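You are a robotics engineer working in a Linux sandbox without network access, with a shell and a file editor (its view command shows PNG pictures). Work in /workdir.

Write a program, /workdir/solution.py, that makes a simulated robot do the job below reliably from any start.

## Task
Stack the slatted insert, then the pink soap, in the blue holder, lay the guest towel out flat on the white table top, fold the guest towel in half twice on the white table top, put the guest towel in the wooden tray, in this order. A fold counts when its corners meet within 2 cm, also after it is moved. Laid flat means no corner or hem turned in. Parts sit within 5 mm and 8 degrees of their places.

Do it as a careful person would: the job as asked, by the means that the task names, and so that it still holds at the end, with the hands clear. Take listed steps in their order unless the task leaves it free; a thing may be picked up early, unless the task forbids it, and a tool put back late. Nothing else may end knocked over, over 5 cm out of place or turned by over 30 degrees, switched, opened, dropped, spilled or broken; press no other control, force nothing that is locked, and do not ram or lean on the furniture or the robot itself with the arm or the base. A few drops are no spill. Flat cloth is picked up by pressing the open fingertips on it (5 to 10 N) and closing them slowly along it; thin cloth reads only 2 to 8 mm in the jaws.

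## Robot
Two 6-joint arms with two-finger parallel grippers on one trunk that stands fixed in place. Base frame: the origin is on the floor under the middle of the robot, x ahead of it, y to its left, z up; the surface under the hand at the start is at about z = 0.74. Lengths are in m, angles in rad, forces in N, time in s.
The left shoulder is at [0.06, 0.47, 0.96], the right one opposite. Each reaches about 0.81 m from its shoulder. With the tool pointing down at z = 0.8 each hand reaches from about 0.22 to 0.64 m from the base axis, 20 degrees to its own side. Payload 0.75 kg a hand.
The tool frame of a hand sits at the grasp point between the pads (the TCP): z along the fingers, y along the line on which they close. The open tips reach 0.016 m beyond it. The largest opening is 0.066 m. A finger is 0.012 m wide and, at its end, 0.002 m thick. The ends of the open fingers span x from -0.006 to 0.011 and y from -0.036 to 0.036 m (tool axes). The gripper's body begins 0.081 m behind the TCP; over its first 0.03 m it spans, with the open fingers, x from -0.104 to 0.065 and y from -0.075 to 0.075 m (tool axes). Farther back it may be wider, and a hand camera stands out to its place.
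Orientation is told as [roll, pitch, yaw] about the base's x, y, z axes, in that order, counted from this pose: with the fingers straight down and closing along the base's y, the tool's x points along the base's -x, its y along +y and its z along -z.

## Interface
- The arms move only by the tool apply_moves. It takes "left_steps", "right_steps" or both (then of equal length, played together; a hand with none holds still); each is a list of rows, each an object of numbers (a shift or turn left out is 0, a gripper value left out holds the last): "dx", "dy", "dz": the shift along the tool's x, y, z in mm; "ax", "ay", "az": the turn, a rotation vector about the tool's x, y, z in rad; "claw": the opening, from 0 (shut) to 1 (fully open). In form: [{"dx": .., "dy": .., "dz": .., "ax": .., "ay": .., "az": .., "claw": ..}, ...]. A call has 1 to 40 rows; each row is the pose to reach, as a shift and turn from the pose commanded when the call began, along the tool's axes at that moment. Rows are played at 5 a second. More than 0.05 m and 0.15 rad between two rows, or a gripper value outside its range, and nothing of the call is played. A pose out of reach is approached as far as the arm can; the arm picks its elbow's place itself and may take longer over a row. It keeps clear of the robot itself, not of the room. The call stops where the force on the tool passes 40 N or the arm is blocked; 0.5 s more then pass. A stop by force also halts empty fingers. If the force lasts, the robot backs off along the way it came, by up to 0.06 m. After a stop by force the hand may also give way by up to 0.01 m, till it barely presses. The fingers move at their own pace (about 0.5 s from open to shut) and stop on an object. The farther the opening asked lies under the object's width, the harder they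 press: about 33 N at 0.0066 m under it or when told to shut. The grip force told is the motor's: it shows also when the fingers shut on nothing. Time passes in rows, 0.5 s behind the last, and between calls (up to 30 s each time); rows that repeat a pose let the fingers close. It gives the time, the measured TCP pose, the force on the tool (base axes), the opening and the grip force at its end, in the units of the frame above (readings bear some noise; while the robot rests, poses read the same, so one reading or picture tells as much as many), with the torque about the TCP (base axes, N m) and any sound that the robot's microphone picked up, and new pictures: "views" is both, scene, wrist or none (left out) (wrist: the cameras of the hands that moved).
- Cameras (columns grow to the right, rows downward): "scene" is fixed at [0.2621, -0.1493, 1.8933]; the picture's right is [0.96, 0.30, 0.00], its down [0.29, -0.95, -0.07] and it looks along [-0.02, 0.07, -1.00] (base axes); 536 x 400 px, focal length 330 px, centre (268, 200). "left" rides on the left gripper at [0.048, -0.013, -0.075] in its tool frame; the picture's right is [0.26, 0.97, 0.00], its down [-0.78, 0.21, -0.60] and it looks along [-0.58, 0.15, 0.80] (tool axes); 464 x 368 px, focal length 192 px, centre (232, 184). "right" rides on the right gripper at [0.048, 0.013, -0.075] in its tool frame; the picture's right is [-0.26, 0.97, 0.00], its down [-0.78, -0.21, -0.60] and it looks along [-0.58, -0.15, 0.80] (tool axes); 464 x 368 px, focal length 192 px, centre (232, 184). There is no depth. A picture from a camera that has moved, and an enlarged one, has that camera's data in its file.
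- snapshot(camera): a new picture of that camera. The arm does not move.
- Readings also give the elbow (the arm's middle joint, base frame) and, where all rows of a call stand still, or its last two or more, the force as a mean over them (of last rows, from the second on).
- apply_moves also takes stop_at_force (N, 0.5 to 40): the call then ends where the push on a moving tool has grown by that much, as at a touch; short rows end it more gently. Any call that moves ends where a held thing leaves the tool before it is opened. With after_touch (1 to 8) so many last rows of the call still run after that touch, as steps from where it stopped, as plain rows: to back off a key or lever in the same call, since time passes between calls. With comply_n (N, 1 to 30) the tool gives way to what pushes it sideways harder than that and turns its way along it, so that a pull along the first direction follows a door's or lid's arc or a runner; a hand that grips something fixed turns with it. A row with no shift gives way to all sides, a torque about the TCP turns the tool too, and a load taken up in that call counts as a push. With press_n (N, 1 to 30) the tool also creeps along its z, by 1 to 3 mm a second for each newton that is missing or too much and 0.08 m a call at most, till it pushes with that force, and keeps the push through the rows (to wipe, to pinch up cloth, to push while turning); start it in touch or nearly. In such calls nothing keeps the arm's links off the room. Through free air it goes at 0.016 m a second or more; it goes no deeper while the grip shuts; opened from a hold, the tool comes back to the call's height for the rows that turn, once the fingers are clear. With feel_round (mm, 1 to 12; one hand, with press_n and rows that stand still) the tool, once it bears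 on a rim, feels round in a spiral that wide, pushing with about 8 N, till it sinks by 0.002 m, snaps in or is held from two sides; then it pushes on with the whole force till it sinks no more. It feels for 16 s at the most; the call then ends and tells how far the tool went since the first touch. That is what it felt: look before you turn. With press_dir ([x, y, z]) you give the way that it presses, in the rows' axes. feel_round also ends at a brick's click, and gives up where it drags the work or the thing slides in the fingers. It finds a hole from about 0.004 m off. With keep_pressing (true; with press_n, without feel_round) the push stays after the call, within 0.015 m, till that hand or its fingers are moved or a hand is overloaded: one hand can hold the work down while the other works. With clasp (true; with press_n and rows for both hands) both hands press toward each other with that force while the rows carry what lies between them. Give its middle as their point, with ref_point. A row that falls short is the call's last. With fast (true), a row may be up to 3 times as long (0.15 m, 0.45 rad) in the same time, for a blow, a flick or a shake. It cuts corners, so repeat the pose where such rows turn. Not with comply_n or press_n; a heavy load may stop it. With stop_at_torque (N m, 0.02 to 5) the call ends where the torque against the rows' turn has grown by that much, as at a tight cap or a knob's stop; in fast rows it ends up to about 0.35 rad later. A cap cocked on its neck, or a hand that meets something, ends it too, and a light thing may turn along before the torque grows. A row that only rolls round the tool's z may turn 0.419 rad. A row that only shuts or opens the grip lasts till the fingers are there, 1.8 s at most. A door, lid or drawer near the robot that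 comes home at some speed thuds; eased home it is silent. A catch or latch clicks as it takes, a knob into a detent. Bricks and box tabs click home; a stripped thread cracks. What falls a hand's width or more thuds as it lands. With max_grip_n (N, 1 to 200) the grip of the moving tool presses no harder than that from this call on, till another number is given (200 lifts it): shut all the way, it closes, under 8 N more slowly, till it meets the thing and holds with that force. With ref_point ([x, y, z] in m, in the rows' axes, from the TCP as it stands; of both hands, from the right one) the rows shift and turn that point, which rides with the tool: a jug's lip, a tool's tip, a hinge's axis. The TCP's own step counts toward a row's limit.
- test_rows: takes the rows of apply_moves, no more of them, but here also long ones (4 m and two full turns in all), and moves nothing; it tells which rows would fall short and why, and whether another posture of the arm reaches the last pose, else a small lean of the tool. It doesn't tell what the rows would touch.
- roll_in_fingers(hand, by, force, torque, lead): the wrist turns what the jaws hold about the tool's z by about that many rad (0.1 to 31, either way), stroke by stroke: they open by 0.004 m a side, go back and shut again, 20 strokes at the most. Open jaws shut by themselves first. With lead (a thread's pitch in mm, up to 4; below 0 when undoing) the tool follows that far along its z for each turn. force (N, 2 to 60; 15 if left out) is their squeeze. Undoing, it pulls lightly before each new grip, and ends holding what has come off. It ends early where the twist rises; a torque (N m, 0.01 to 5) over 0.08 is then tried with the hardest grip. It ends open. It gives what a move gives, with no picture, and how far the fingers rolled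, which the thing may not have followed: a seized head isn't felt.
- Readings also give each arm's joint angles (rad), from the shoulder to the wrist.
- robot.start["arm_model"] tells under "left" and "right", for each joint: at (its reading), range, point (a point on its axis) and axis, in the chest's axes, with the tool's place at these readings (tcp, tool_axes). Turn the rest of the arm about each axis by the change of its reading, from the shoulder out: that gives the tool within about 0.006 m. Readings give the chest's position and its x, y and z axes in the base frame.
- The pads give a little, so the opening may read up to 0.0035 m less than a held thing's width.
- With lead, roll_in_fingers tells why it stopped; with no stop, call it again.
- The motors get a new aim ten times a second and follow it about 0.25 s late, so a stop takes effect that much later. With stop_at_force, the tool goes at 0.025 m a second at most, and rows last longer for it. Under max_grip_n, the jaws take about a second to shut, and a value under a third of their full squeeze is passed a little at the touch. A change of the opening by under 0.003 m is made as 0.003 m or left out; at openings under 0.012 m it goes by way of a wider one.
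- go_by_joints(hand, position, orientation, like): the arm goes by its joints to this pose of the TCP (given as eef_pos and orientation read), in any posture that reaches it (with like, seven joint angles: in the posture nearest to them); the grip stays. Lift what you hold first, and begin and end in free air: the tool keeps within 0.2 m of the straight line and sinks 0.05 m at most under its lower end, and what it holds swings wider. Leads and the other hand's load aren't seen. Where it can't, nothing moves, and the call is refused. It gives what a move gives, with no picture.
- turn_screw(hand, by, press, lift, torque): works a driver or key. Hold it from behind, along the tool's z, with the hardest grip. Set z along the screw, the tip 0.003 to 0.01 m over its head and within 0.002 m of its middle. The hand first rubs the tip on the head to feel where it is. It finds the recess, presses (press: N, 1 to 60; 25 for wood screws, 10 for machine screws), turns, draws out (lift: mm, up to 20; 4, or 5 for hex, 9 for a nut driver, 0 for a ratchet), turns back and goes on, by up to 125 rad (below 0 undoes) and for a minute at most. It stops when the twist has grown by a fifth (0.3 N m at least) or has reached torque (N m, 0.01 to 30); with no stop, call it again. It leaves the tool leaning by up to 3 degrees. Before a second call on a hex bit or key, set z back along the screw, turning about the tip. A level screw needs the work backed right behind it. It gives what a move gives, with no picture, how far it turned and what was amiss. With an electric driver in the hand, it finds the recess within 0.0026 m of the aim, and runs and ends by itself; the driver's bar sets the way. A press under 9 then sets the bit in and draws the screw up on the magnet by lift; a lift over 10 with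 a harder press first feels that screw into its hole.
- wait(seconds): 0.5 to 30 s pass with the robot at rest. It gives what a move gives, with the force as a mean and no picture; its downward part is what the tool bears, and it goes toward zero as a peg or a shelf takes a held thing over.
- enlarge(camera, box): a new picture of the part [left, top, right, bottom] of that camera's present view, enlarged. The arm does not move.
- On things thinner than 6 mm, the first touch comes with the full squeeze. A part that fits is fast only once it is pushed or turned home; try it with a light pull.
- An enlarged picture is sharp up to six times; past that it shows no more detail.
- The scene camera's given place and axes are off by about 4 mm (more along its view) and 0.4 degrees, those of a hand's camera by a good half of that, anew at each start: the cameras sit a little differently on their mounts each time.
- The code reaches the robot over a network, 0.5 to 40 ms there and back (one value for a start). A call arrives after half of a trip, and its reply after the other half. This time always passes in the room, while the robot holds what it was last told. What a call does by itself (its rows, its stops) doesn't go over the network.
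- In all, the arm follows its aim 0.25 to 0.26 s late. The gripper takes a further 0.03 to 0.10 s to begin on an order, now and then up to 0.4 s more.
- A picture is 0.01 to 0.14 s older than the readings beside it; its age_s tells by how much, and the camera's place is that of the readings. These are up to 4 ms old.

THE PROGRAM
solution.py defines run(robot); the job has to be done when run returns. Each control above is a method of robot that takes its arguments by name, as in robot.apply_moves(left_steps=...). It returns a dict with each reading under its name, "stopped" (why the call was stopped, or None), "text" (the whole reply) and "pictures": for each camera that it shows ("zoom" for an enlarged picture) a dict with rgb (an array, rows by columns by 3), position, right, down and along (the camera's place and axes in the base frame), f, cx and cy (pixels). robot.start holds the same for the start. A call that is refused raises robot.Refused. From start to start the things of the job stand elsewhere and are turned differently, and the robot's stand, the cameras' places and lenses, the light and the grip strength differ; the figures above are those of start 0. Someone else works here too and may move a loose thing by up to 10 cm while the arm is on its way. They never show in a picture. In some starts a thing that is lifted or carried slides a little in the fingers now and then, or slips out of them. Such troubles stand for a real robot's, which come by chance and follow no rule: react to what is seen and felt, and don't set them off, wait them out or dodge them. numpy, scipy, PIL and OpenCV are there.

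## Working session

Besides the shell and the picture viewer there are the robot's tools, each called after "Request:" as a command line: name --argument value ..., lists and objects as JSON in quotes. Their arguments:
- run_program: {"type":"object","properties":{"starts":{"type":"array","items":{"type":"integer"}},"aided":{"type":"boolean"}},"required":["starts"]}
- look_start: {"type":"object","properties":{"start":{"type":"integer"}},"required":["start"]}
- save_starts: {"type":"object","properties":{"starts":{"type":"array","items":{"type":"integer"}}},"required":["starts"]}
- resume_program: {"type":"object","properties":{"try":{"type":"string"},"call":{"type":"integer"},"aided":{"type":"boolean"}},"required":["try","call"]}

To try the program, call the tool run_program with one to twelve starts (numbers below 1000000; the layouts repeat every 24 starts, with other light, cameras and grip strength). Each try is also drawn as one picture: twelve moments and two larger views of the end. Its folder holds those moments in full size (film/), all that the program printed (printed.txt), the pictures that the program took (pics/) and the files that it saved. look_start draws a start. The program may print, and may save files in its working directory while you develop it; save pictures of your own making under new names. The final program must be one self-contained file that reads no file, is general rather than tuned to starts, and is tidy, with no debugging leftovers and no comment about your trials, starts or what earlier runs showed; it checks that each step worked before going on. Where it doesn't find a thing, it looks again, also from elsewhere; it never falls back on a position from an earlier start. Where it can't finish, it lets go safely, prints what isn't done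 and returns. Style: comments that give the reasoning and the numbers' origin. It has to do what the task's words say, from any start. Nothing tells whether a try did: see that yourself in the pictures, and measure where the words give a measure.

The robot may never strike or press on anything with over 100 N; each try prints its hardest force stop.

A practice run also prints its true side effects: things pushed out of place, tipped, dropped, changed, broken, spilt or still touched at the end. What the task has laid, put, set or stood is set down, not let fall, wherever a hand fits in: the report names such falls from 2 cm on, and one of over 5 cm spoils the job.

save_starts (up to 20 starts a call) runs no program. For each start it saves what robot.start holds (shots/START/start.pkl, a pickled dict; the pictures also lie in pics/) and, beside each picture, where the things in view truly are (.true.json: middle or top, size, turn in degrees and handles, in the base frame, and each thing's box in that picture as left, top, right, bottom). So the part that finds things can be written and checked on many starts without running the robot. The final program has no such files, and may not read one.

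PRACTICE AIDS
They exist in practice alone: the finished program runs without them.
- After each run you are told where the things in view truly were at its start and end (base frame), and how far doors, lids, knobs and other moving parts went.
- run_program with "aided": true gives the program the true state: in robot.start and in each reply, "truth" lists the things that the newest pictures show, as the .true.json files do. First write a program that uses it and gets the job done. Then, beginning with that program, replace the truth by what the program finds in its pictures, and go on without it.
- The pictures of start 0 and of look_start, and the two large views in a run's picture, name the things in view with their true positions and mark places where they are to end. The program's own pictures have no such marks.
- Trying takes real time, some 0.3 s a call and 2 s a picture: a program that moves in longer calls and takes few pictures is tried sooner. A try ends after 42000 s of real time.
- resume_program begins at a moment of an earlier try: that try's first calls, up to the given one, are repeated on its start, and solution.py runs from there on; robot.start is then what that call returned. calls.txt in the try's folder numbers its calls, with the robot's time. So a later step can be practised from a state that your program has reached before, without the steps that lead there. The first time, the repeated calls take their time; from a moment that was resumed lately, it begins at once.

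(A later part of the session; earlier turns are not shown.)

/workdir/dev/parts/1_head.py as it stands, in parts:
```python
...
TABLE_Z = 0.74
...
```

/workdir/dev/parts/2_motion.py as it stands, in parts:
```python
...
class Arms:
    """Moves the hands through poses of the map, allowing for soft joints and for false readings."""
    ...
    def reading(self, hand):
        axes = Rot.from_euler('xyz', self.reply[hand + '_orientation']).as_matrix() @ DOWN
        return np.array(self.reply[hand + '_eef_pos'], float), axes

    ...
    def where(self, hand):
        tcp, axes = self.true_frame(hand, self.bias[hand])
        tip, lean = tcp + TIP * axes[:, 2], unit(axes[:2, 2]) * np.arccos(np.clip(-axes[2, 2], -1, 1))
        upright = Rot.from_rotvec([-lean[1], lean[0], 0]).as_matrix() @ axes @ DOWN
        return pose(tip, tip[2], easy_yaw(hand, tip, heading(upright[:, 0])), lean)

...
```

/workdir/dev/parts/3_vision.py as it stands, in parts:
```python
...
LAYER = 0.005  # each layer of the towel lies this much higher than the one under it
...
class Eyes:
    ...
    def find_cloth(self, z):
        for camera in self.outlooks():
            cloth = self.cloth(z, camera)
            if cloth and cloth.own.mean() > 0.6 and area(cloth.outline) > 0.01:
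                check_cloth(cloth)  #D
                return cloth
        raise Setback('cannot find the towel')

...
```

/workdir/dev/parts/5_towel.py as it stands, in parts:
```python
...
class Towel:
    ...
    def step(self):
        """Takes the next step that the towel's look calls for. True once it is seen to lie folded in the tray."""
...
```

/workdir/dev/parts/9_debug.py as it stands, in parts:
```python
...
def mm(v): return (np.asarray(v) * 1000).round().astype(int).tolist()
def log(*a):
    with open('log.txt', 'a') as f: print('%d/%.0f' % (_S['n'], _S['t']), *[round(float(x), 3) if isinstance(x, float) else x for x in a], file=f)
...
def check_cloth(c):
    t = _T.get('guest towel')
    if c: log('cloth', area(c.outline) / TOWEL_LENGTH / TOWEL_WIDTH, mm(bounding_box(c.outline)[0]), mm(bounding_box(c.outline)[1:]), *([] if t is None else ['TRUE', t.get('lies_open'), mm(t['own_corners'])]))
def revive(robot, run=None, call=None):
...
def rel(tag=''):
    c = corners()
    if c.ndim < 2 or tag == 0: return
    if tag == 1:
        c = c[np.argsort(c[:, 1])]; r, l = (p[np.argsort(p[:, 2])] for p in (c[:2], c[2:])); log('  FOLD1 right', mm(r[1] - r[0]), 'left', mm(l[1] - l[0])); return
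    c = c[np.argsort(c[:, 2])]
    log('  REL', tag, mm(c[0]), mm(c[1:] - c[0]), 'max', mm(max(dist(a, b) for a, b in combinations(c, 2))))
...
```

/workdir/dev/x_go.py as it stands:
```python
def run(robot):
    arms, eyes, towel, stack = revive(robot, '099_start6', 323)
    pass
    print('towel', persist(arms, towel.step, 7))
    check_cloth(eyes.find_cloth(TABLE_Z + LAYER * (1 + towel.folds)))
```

```bash
cd /workdir/dev/parts && cat 6_main* 9_debug*; cat ../ed.py ../lg.sh ../last.sh ../go.sh ../build.py
```

```text
# ------------------------------------------------------------------ the job

def persist(arms, step, tries):
    """Repeats a step till it sees its work done."""
    for _ in range(tries):
        try:
            if step():
                return True
        except (Setback, arms.robot.Refused) as setback:
            print('Setback:', setback)
            log('SETBACK', setback)  #D
            arms.let_go()
    return False


def work(arms):
    """Does the stages in their order, and gives the names of those that are not done."""
    eyes = Eyes(arms)
    towel = Towel(arms, eyes)
    stack = Stack(arms, eyes, towel)
    _S.update(arms=arms, objs=[eyes, towel, stack])  #D
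    stages = [('the insert in the holder', lambda: stack.seat('insert'), 12),
              ('the soap on the insert', lambda: stack.seat('soap'), 12),
              ('sighting the tray', towel.sight_tray, 4),
              ('the towel laid out, folded twice and in the tray', towel.step, 30)]
    undone = [name for name, *_ in dropwhile(lambda stage: persist(arms, *stage[1:]), stages)]
    report()  #D
    if not persist(arms, stack.bring_home, 4):
        undone.append('the holder back where it stood')
    report()  #D
    if not undone and not persist(arms, lambda: stack.seat('soap', 0.0047), 4):
        undone.append('the soap still in its place')
    return undone


def run(robot):
    robot = spy(robot)  #D
    arms = Arms(robot)
    try:
        undone = work(arms)
    except (Setback, robot.Refused) as setback:
        undone = [f'the job ({setback})']
    arms.let_go()
    print('Not done: ' + '; '.join(undone) if undone else 'Done.')
import pickle as _pk
np.set_printoptions(precision=3, suppress=True, linewidth=200)
_T, _S = {}, {'t': 0, 'n': 0}
_N = {'holder': 'soap holder', 'insert': 'slatted insert', 'soap': 'guest soap', 'tray': 'wooden tray'}
def mm(v): return (np.asarray(v) * 1000).round().astype(int).tolist()
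def log(*a):
    with open('log.txt', 'a') as f: print('%d/%.0f' % (_S['n'], _S['t']), *[round(float(x), 3) if isinstance(x, float) else x for x in a], file=f)
class spy:
    def __init__(s, r): s.r = r; s.start = r.start; s.Refused = r.Refused
    def __getattr__(s, k):
        def f(**a):
            z = getattr(s.r, k)(**a); _S['n'] += 1; _S['t'] = z.get('time_s', _S['t']); _T.update({t['name']: t for t in z.get('truth') or []})
            for c, p in (z.get('pictures') or {}).items():
                q = {k: v for k, v in p.items() if k != 'rgb'}; q['png'] = cv2.imencode('.jpg', np.asarray(p['rgb'])[..., ::-1], [1, 95])[1]; q['truth'] = z.get('truth')
                with open('pics.pkl', 'ab') as o: _pk.dump((_S['n'], a.get('camera', c), c == 'zoom', q), o)
            a_ = _S.get('arms')
            if a_ and k == 'snapshot':
                with open('state.pkl', 'ab') as o: _pk.dump((_S['n'], {k: v for k, v in vars(a_).items() if k not in ('robot', 'reply')}, [{k: v for k, v in vars(x).items() if k not in ('robot', 'arms', 'eyes', 'towel', 'whole', 'grid')} for x in _S.get('objs', [])]), o)
            return z
        return f
def true(n):
    t = _T.get(_N[n]); return None if t is None else np.r_[t['centre'][:2], np.radians(t['yaw']) + (np.pi / 2 if n == 'tray' else 0)]
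def check(camera, best):
    log('survey', camera, *['%s %s %.2f%s' % (n[0], mm(s), sc, '' if true(n) is None else ' e%s' % mm(np.r_[s[:2] - true(n)[:2], wrap(s[2] - true(n)[2], np.pi)])) for n, (s, sc) in best.items()])
def report():
    if true('holder') is not None:
        print('t%.0f' % _S['t'], *['%s %s z%.3f' % (n, mm(mismatch(true(n), true('holder'))), _T[_N[n]]['centre'][2]) for n in ('insert', 'soap') if true(n) is not None])
def check_cloth(c):
    t = _T.get('guest towel')
    if c: log('cloth', area(c.outline) / TOWEL_LENGTH / TOWEL_WIDTH, mm(bounding_box(c.outline)[0]), mm(bounding_box(c.outline)[1:]), *([] if t is None else ['TRUE', t.get('lies_open'), mm(t['own_corners'])]))
def revive(robot, run=None, call=None):
    robot = spy(robot); arms = Arms(robot); p = Arms.park; Arms.park = lambda *a, **k: None
    eyes = Eyes(arms); Arms.park = p; towel = Towel.__new__(Towel); towel.arms, towel.eyes = arms, eyes; stack = Stack(arms, eyes, towel)
    if run:
        with open(f'/workdir/runs/{run}/state.pkl', 'rb') as f:
            while True:
                n, a, objs = _pk.load(f)
                if n == call: break
        vars(arms).update(a)
        for x, o in zip((eyes, towel, stack), objs): vars(x).update(o)
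        _S['n'] += call
    _S.update(arms=arms, objs=[eyes, towel, stack]); return arms, eyes, towel, stack
def corners(): return np.array(_T['guest towel']['own_corners']) if 'guest towel' in _T else np.zeros(1)
def variant(V):
    import os
    f = '/workdir/dev/counter'; n = int(open(f).read()) if os.path.exists(f) else 0
    open(f, 'w').write(str(n + 1)); return V[n % len(V)]
def rel(tag=''):
    c = corners()
    if c.ndim < 2 or tag == 0: return
    if tag == 1:
        c = c[np.argsort(c[:, 1])]; r, l = (p[np.argsort(p[:, 2])] for p in (c[:2], c[2:])); log('  FOLD1 right', mm(r[1] - r[0]), 'left', mm(l[1] - l[0])); return
    c = c[np.argsort(c[:, 2])]
    log('  REL', tag, mm(c[0]), mm(c[1:] - c[0]), 'max', mm(max(dist(a, b) for a, b in combinations(c, 2))))
def peek(eyes, h, tag):
    eyes.view(h); eyes.view('scene', eyes.arms.aim[h], .2); log('  peek', tag, mm(eyes.arms.where(h)), mm(eyes.arms.where(h) - eyes.arms.aim[h]), mm(corners()))
def which(robot, points):
    h = next((t for t in robot.start.get('truth') or [] if t['name'] == 'white table top'), None); t = robot.start['time_s']
    def when(p): return next(float(re.findall(r'[\d.]+', l)[1]) for l in open(f'/workdir/runs/{p[0]}/calls.txt') if re.findall(r'\d+', l)[:1] == [str(p[1])])
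    import re
    return min(points, key=lambda p: abs(when(p) - t))
def sub(f,*pairs):
    import glob
    f=glob.glob(f'/workdir/dev/parts/{f}_*.py')[0]; s=open(f).read()
    for a,b in zip(pairs[::2],pairs[1::2]):
        if '…' in a:
            p,q=a.split('…'); assert s.count(p)==1,(s.count(p),p); i=s.index(p); j=s.index(q,i+len(p)) if q else len(s); s=s[:i]+b+s[j:]
        else:
            assert s.count(a)==1,(s.count(a),a); s=s.replace(a,b)
    open(f,'w').write(s)
#!/bin/bash
# lg.sh run [exclude] [width]: towel part of a log
f=$(ls /workdir/runs/$1/log.txt)
(grep -q 'sees tray' $f && sed -n '/sees tray/,$p' $f || cat $f) | grep -v -E "${2:-tie . True|sees|sides|pinch \(|survey scene t|pair}" | sed -E 's/, /,/g; s/\],\[/ /g; s/  +/ /g' | cut -c1-${3:-170}
#!/bin/bash
# last.sh n cols scale [exclude]: logs + wrist/zoom pictures of the last n runs
cd /workdir; for d in $(ls runs | tail -$1); do echo -n "$d "; dev/lg.sh $d "${4:-cloth|tie . True|sides|survey}"; done
python3 - $@ <<'F'
import sys,os; sys.path.insert(0,'/workdir/dev'); from pp import *
ims=[]
for r in sorted(os.listdir('runs'))[-int(sys.argv[1]):]:
    ims+=[cv2.resize(bgr(q,r[:3]+' '),(400,330)) for q in load(r) if q['cam']!='scene' or q['zoom']]
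tile(ims,int(sys.argv[2]),float(sys.argv[3]))
F
#!/bin/bash
# go.sh run call [tries] : build a program that goes on with the towel from a snapshot call
cat > /workdir/dev/x_go.py <<F
def run(robot):
    arms, eyes, towel, stack = revive(robot, '$1', $2)
    ${4:-pass}
    print('towel', persist(arms, towel.step, ${3:-8}))
    check_cloth(eyes.find_cloth(TABLE_Z + LAYER * (1 + towel.folds)))
F
cd /workdir; python3 dev/build.py dev/x_go.py
import sys,glob,re
final=len(sys.argv)>1 and sys.argv[1]=='final'
src='\n\n'.join(open(f).read() for f in sorted(glob.glob('/workdir/dev/parts/[1-8]_*.py')))
if final: src=''.join(l for l in src.splitlines(True) if not l.rstrip().endswith('#D'))
else:
    src+='\n\n'+open('/workdir/dev/parts/9_debug.py').read()
    for f in sys.argv[1:]: src+='\n\n'+open(f).read()
open('/workdir/solution.py','w').write(src); compile(src,'s','exec'); print(len(src.splitlines()),'lines')
```

```bash
cd /workdir; dev/lg.sh 137_start3 | sed -n '/FOLD1/,$p' | head -30; sed -n '300,330p' runs/137_start3/calls.txt | cut -c1-200
```

```text
272/384 FOLD1 right [9,0,3] left [4,-3,4]
284/398 peek shut [385,298,751,-1571,31,-767] [1,4,-2,-46,-6,32] [[457,-70,744 412,324,742 419,323,748 466,-70,747]]
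285/400 gaps [122]
288/402 cloth 0.436 [392,317,-1538] [410,138] TRUE 0.42 [[458,112,744 406,474,826 415,477,834 466,112,747]]
288/402 end [400,112] -1.542 0.012
290/402 peek drawn [399,446,861,-1575,16,-412] [3,-4,1,-5,16,-12] [[458,112,744 406,475,827 415,478,835 466,112,747]]
293/404 peek high [405,226,865,-1539,2,484] [3,-6,5,4,16,-16] [[458,112,744 406,276,860 421,270,869 466,112,747]]
296/406 peek low [409,144,797,-1536,0,636] [4,-4,7,6,19,-13] [[456,105,744 407,193,798 422,187,806 464,105,747]]
299/407 peek open [410,143,797,-1534,0,638] [4,-4,7,9,19,-11] [[456,105,744 440,153,813 467,100,758 465,105,747]]
304/414 cloth 0.246 [397,200,-1547] [200,141] TRUE 0.27 [[456,105,743 469,115,761 467,100,754 465,105,747]]
304/414 REL 2 [456,105,743] [[9,0,4 11,-5,11 13,10,18]] max 16
306/414 extent [376,492] -1264
317/431 cloth 0.246 [397,200,-1546] [200,141] TRUE 0.27 [[456,105,743 469,115,761 467,100,754 465,105,747]]
317/431 REL 2 [456,105,743] [[9,0,4 11,-5,11 13,10,18]] max 16
319/431 extent [376,491] -1263
329/447 cloth 0.246 [397,200,-1552] [200,141] TRUE 0.27 [[456,105,743 469,115,761 467,100,754 465,105,747]]
329/447 REL 2 [456,105,743] [[9,0,4 11,-5,11 13,10,18]] max 16
331/447 extent [376,491] -1269
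344/465 cloth 0.246 [397,200,-1554] [199,141] TRUE 0.27 [[456,105,743 469,115,761 467,100,754 465,105,747]]
344/465 REL 2 [456,105,743] [[9,0,4 11,-5,11 13,10,18]] max 16
346/465 extent [376,492] -1271
358/482 cloth 0.246 [397,200,-1552] [200,141] TRUE 0.27 [[456,105,743 469,115,761 467,100,754 465,105,747]]
358/482 REL 2 [456,105,743] [[9,0,4 11,-5,11 13,10,18]] max 16
360/482 extent [376,491] -1268
372/500 cloth 0.246 [397,200,-1553] [199,141] TRUE 0.27 [[456,105,743 469,115,761 467,100,754 465,105,747]]
372/500 REL 2 [456,105,743] [[9,0,4 11,-5,11 13,10,18]] max 16
374/500 extent [376,492] -1270
386/517 cloth 0.246 [397,200,-1555] [199,142] TRUE 0.27 [[456,105,743 469,115,761 467,100,754 465,105,747]]
386/517 REL 2 [456,105,743] [[9,0,4 11,-5,11 13,10,18]] max 16
388/517 extent [376,491] -1272
300 408.9 s apply_moves
301 410.4 s apply_moves
302 413.9 s apply_moves
303 413.9 s snapshot
304 414.0 s enlarge
305 414.0 s snapshot
306 414.0 s enlarge
307 417.6 s apply_moves
308 417.6 s snapshot
309 419.9 s apply_moves
310 420.7 s apply_moves
311 421.4 s apply_moves
312 422.1 s apply_moves
313 425.6 s apply_moves
314 426.9 s apply_moves
315 430.6 s apply_moves
316 430.6 s snapshot
317 430.7 s enlarge
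318 430.7 s snapshot
319 430.7 s enlarge
320 434.3 s apply_moves
321 434.3 s snapshot
322 436.7 s apply_moves
323 437.4 s apply_moves
324 438.1 s apply_moves
325 441.6 s apply_moves
326 442.9 s apply_moves
327 446.7 s apply_moves
328 446.7 s snapshot
329 446.7 s enlarge
330 446.7 s snapshot
```

```bash
cd /workdir; cat dev/off.py; cat dev/pp.py; ls runs/137_start3 | head; python3 dev/pp.py 3 1 137s3:304z,308w,321w
```

```text
import sys,re,pickle; sys.path[:0]=['/workdir/dev','/workdir']; from pp import *; from solution import *
def state(r,call):
    with open(glob.glob(f'/workdir/runs/{r}')[0]+'/state.pkl','rb') as f:
        while True:
            n,a,o=pickle.load(f)
            if n==call: return a,o
def wview(r,n,P):
    "wrist view in map coordinates, and the hand's pose"
    a,o=state(r,n); q=P[n]; h=q['cam']; v=View(q,o[0]['white'].get(h))
    m=np.array([[.26,.97,0],[-.78,.21,-.6],[-.58,.15,.8]])*([[1,1,1]]*3 if h==LEFT else [[-1,1,1],[1,-1,1],[1,-1,1]]); u,_,vt=np.linalg.svd(m); m=u@vt
    axes=v.axes.T@m; tcp=v.origin-axes@[.048,-.013*SIDE[h],-.075]
    A=Arms.__new__(Arms); A.bias=a['bias']; A.reading=lambda h:(tcp,axes)
    return v.carried((tcp,axes),A.true_frame(h,A.bias[h])),A.where(h)
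def sview(r,n,P):
    k=max(m for m in P if m<=n and not P[m]['zoom']); return View(P[n],state(r,k)[1][0]['white']['scene'])
def calls(r,word): return [int(l.split('/')[0]) for l in open(glob.glob(f'/workdir/runs/{r}')[0]+'/log.txt') if word in l]
import pickle,sys,glob,cv2,numpy as np
def load(run):
    d=glob.glob(f'/workdir/runs/{run}')[0]; out=[]
    with open(d+'/pics.pkl','rb') as f:
        while True:
            try: n,c,z,q=pickle.load(f)
            except EOFError: break
            q['rgb']=cv2.imdecode(q['png'],1)[...,::-1]; q['n']=n; q['cam']=c; q['zoom']=z; out.append(q)
    return out
def tile(ims,cols,scale,out='/workdir/m1.png'):
    ims=[cv2.resize(i,None,fx=scale,fy=scale,interpolation=cv2.INTER_AREA) for i in ims]; h=max(i.shape[0] for i in ims); w=max(i.shape[1] for i in ims)
    M=np.zeros((h*((len(ims)+cols-1)//cols),w*cols,3),np.uint8)
    for k,i in enumerate(ims): M[k//cols*h:k//cols*h+i.shape[0],k%cols*w:k%cols*w+i.shape[1]]=i
    cv2.imwrite(out,M)
def bgr(q,tag=''):
    im=np.ascontiguousarray(q['rgb'][...,::-1]); cv2.putText(im,tag+str(q['n']),(4,24),0,.8,(0,255,255),2); return im
if __name__=='__main__':  # pp.py cols scale run:n,n,n run:n-n ...
    ims=[]
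    for a in sys.argv[3:]:
        r,ns=a.split(':'); P=load(r.replace('s','_start'))
        for n in ns.split(','):
            k=n.rstrip('zw'); lo,hi=(k.split('-')*2)[:2]
            ims+=[bgr(q,r.split('s')[1]+':') for q in P if int(lo)<=q['n']<=int(hi) and (n[-1]!='z' or q['zoom']) and (n[-1]!='w' or q['cam']!='scene')]
    tile(ims,int(sys.argv[1]),float(sys.argv[2]))
calls.txt
film
film.png
log.txt
pics
pics.pkl
printed.txt
solution.py
state.pkl
```

View /workdir/m1.png

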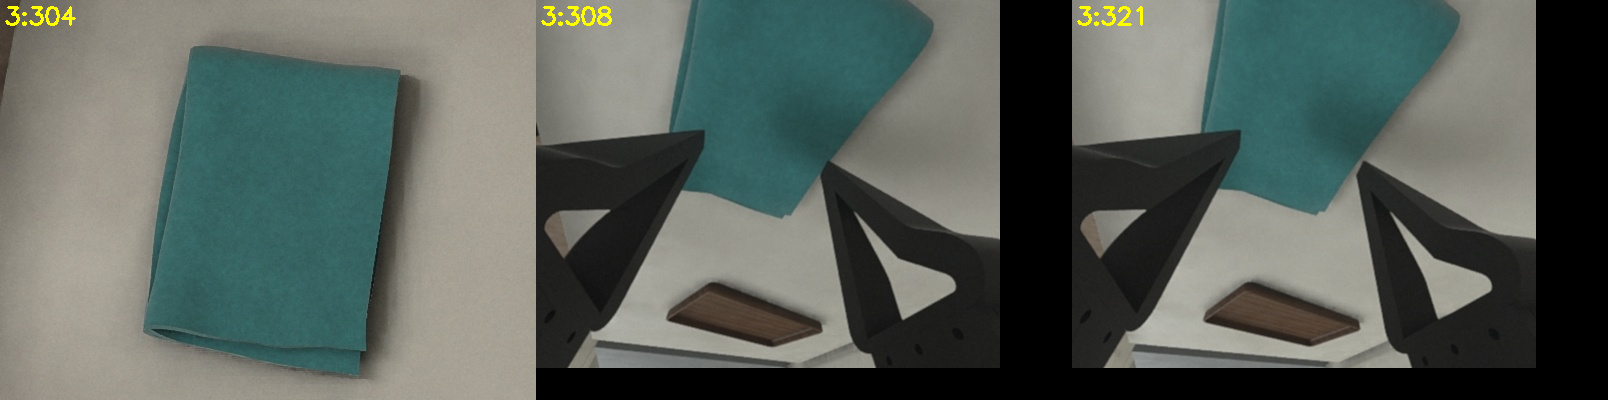

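```bash
cd /workdir; grep -E '^(2[7-9][0-9]|3[0-5][0-9])/' runs/137_start3/log.txt | grep -E 'tie|pinch' | cut -c1-200; grep -h -A3 'REL 2' runs/13[67]_start{17,8,22,0}/log.txt 2>/dev/null | grep tie | cut -c1-150 | head; cat > dev/x10.py <<'F'
def run(robot):
    arms, eyes, towel, stack = revive(robot, '137_start3', 303)
    p = Arms.play
    def play(self, frames, gap=None):
        p(self, frames, gap)
        for h in frames: log('    at', mm(self.where(h)), mm(self.aim[h][2]), mm(self.command[h][0][2] - self.reading(h)[0][2]), self.reply[h + '_contact_force'])
    Arms.play = play
    towel.step()
    check_cloth(eyes.find_cloth(TABLE_Z + LAYER * 3)); rel(2)
F
python3 dev/build.py dev/x10.py
```

```text
274/387   tie l True [0, -4, -1, -18, -6, 5] rest [1, 2] 94
281/394   pinch ('l', [385, 295, 746, -1525, 37, -799], [0, 4, 5], 17.7)
308/418   tie l True [-3, 1, -3, 16, -15, -8] rest [0, 1] 65
321/434   tie l True [0, 0, 0, 9, 0, 0] rest [0, 1] 77
333/450   tie l True [0, 1, 0, 3, -1, 2] rest [0, 1] 78
348/468   tie l True [0, 1, 0, 2, -1, 2] rest [0, 1] 77
346/496   tie l True [-2, -1, 1, -3, 0, -12] rest [1, 2] 64
364/518   tie r True [0, 0, -1, -11, -3, 0] rest [0, 1] 63
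287/414   tie l True [-2, -1, -2, 21, -6, -8] rest [1, 1] 69
305/437   tie r True [-2, 2, -3, -20, -8, 2] rest [0, 23] 85
332/475   tie r True [-1, 1, -5, 31, 7, -9] rest [1, 1] 33
289/393   tie l True [-5, 2, 3, 24, -1, 6] rest [1, 2] 59
306/415   tie r True [-1, 0, -2, -2, -3, -3] rest [0, 1] 64
291/416   tie l True [-3, -1, 1, 25, -3, -13] rest [0, 2] 62
309/439   tie r True [2, -1, 1, -9, 2, 6] rest [0, 32] 88
1373 lines
```

Request:
resume_program --try "137_start3" --call 303 --aided true

```text
start 3: the program ran to its end; ended at 432 s after 17 calls; force stops 0; side effects: none; picture: runs/149_start3/film.png
truly, at the start (base frame, m): soap holder middle [0.629, 0.221, 0.748], turned -28.0 degrees; slatted insert middle [0.513, 0.506, 0.748], turned 166.0 degrees; guest soap middle [0.664, 0.379, 0.753], turned 119.0 degrees; guest towel middle [0.306, 0.349, 0.761], its own corners [[0.305, 0.44, 0.743], [0.262, 0.318, 0.743], [0.317, 0.212, 0.743], [0.381, 0.451, 0.743]], 28% lying open; white table top top [0.57, 0.03, 0.74], turned -90.0 degrees; towel tray top [0.564, -0.248, 0.746], turned -107.0 degrees; wooden tray middle [0.564, -0.248, 0.751], turned -107.0 degrees
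truly, at the end (base frame, m): soap holder middle [0.565, 0.437, 0.748], turned -98.0 degrees; slatted insert middle [0.562, 0.436, 0.754], turned 82.0 degrees; guest soap middle [0.565, 0.436, 0.776], turned 82.0 degrees; guest towel middle [0.4, 0.199, 0.752], its own corners [[0.456, 0.105, 0.743], [0.469, 0.115, 0.761], [0.467, 0.1, 0.754], [0.465, 0.105, 0.747]], 27% lying open; white table top top [0.57, 0.03, 0.74], turned -90.0 degrees; towel tray top [0.564, -0.248, 0.746], turned -107.0 degrees
```

```bash
cd /workdir; dev/lg.sh $(ls runs | tail -1) 'zzz'
```

```text
307/415 cloth 0.246 [397,200,-1549] [200,141] TRUE 0.27 [[456,105,743 469,115,761 467,100,754 465,105,747]]
307/415 sides [191,139,200,139] [5,3,4,2]
307/415 REL 2 [456,105,743] [[9,0,4 11,-5,11 13,10,18]] max 16
309/415 survey scene t [566,-242,-283] 0.99
309/415 extent [376,492] -1266
310/419 at [400,197,824,-1386,13,-12] 820 -2 [-0.3,0.0,1.1]
311/419 tie l True [-3,1,-3,15,-14,-7] rest [0,1] 65
312/421 at [401,198,772,-1381,11,-11] 768 -3 [0.1,0.6,0.9]
313/422 at [399,199,771,-1381,7,-7] 771 0 [1.1,-1.2,0.8]
314/422 at [399,199,771,-1380,10,-9] 770 -1 [-0.1,-0.7,1.4]
315/423 at [399,201,771,-1379,4,1] 771 5 [-1.9,1.7,-0.2]
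316/427 at [404,158,774,29,10,-5] 771 1 [-2.0,3.6,0.6]
317/428 at [404,157,827,37,15,-5] 821 11 [0.1,-0.4,-2.0]
318/432 at [60,248,971,-1197,14,-8] 970 3 [0.5,-3.2,0.1]
320/432 cloth 0.246 [397,200,-1553] [199,142] TRUE 0.27 [[456,105,743 469,115,761 467,100,754 465,105,747]]
320/432 cloth 0.246 [397,200,-1553] [199,142] TRUE 0.27 [[456,105,743 469,115,761 467,100,754 465,105,747]]
320/432 REL 2 [456,105,743] [[9,0,4 11,-5,11 13,10,18]] max 16
```

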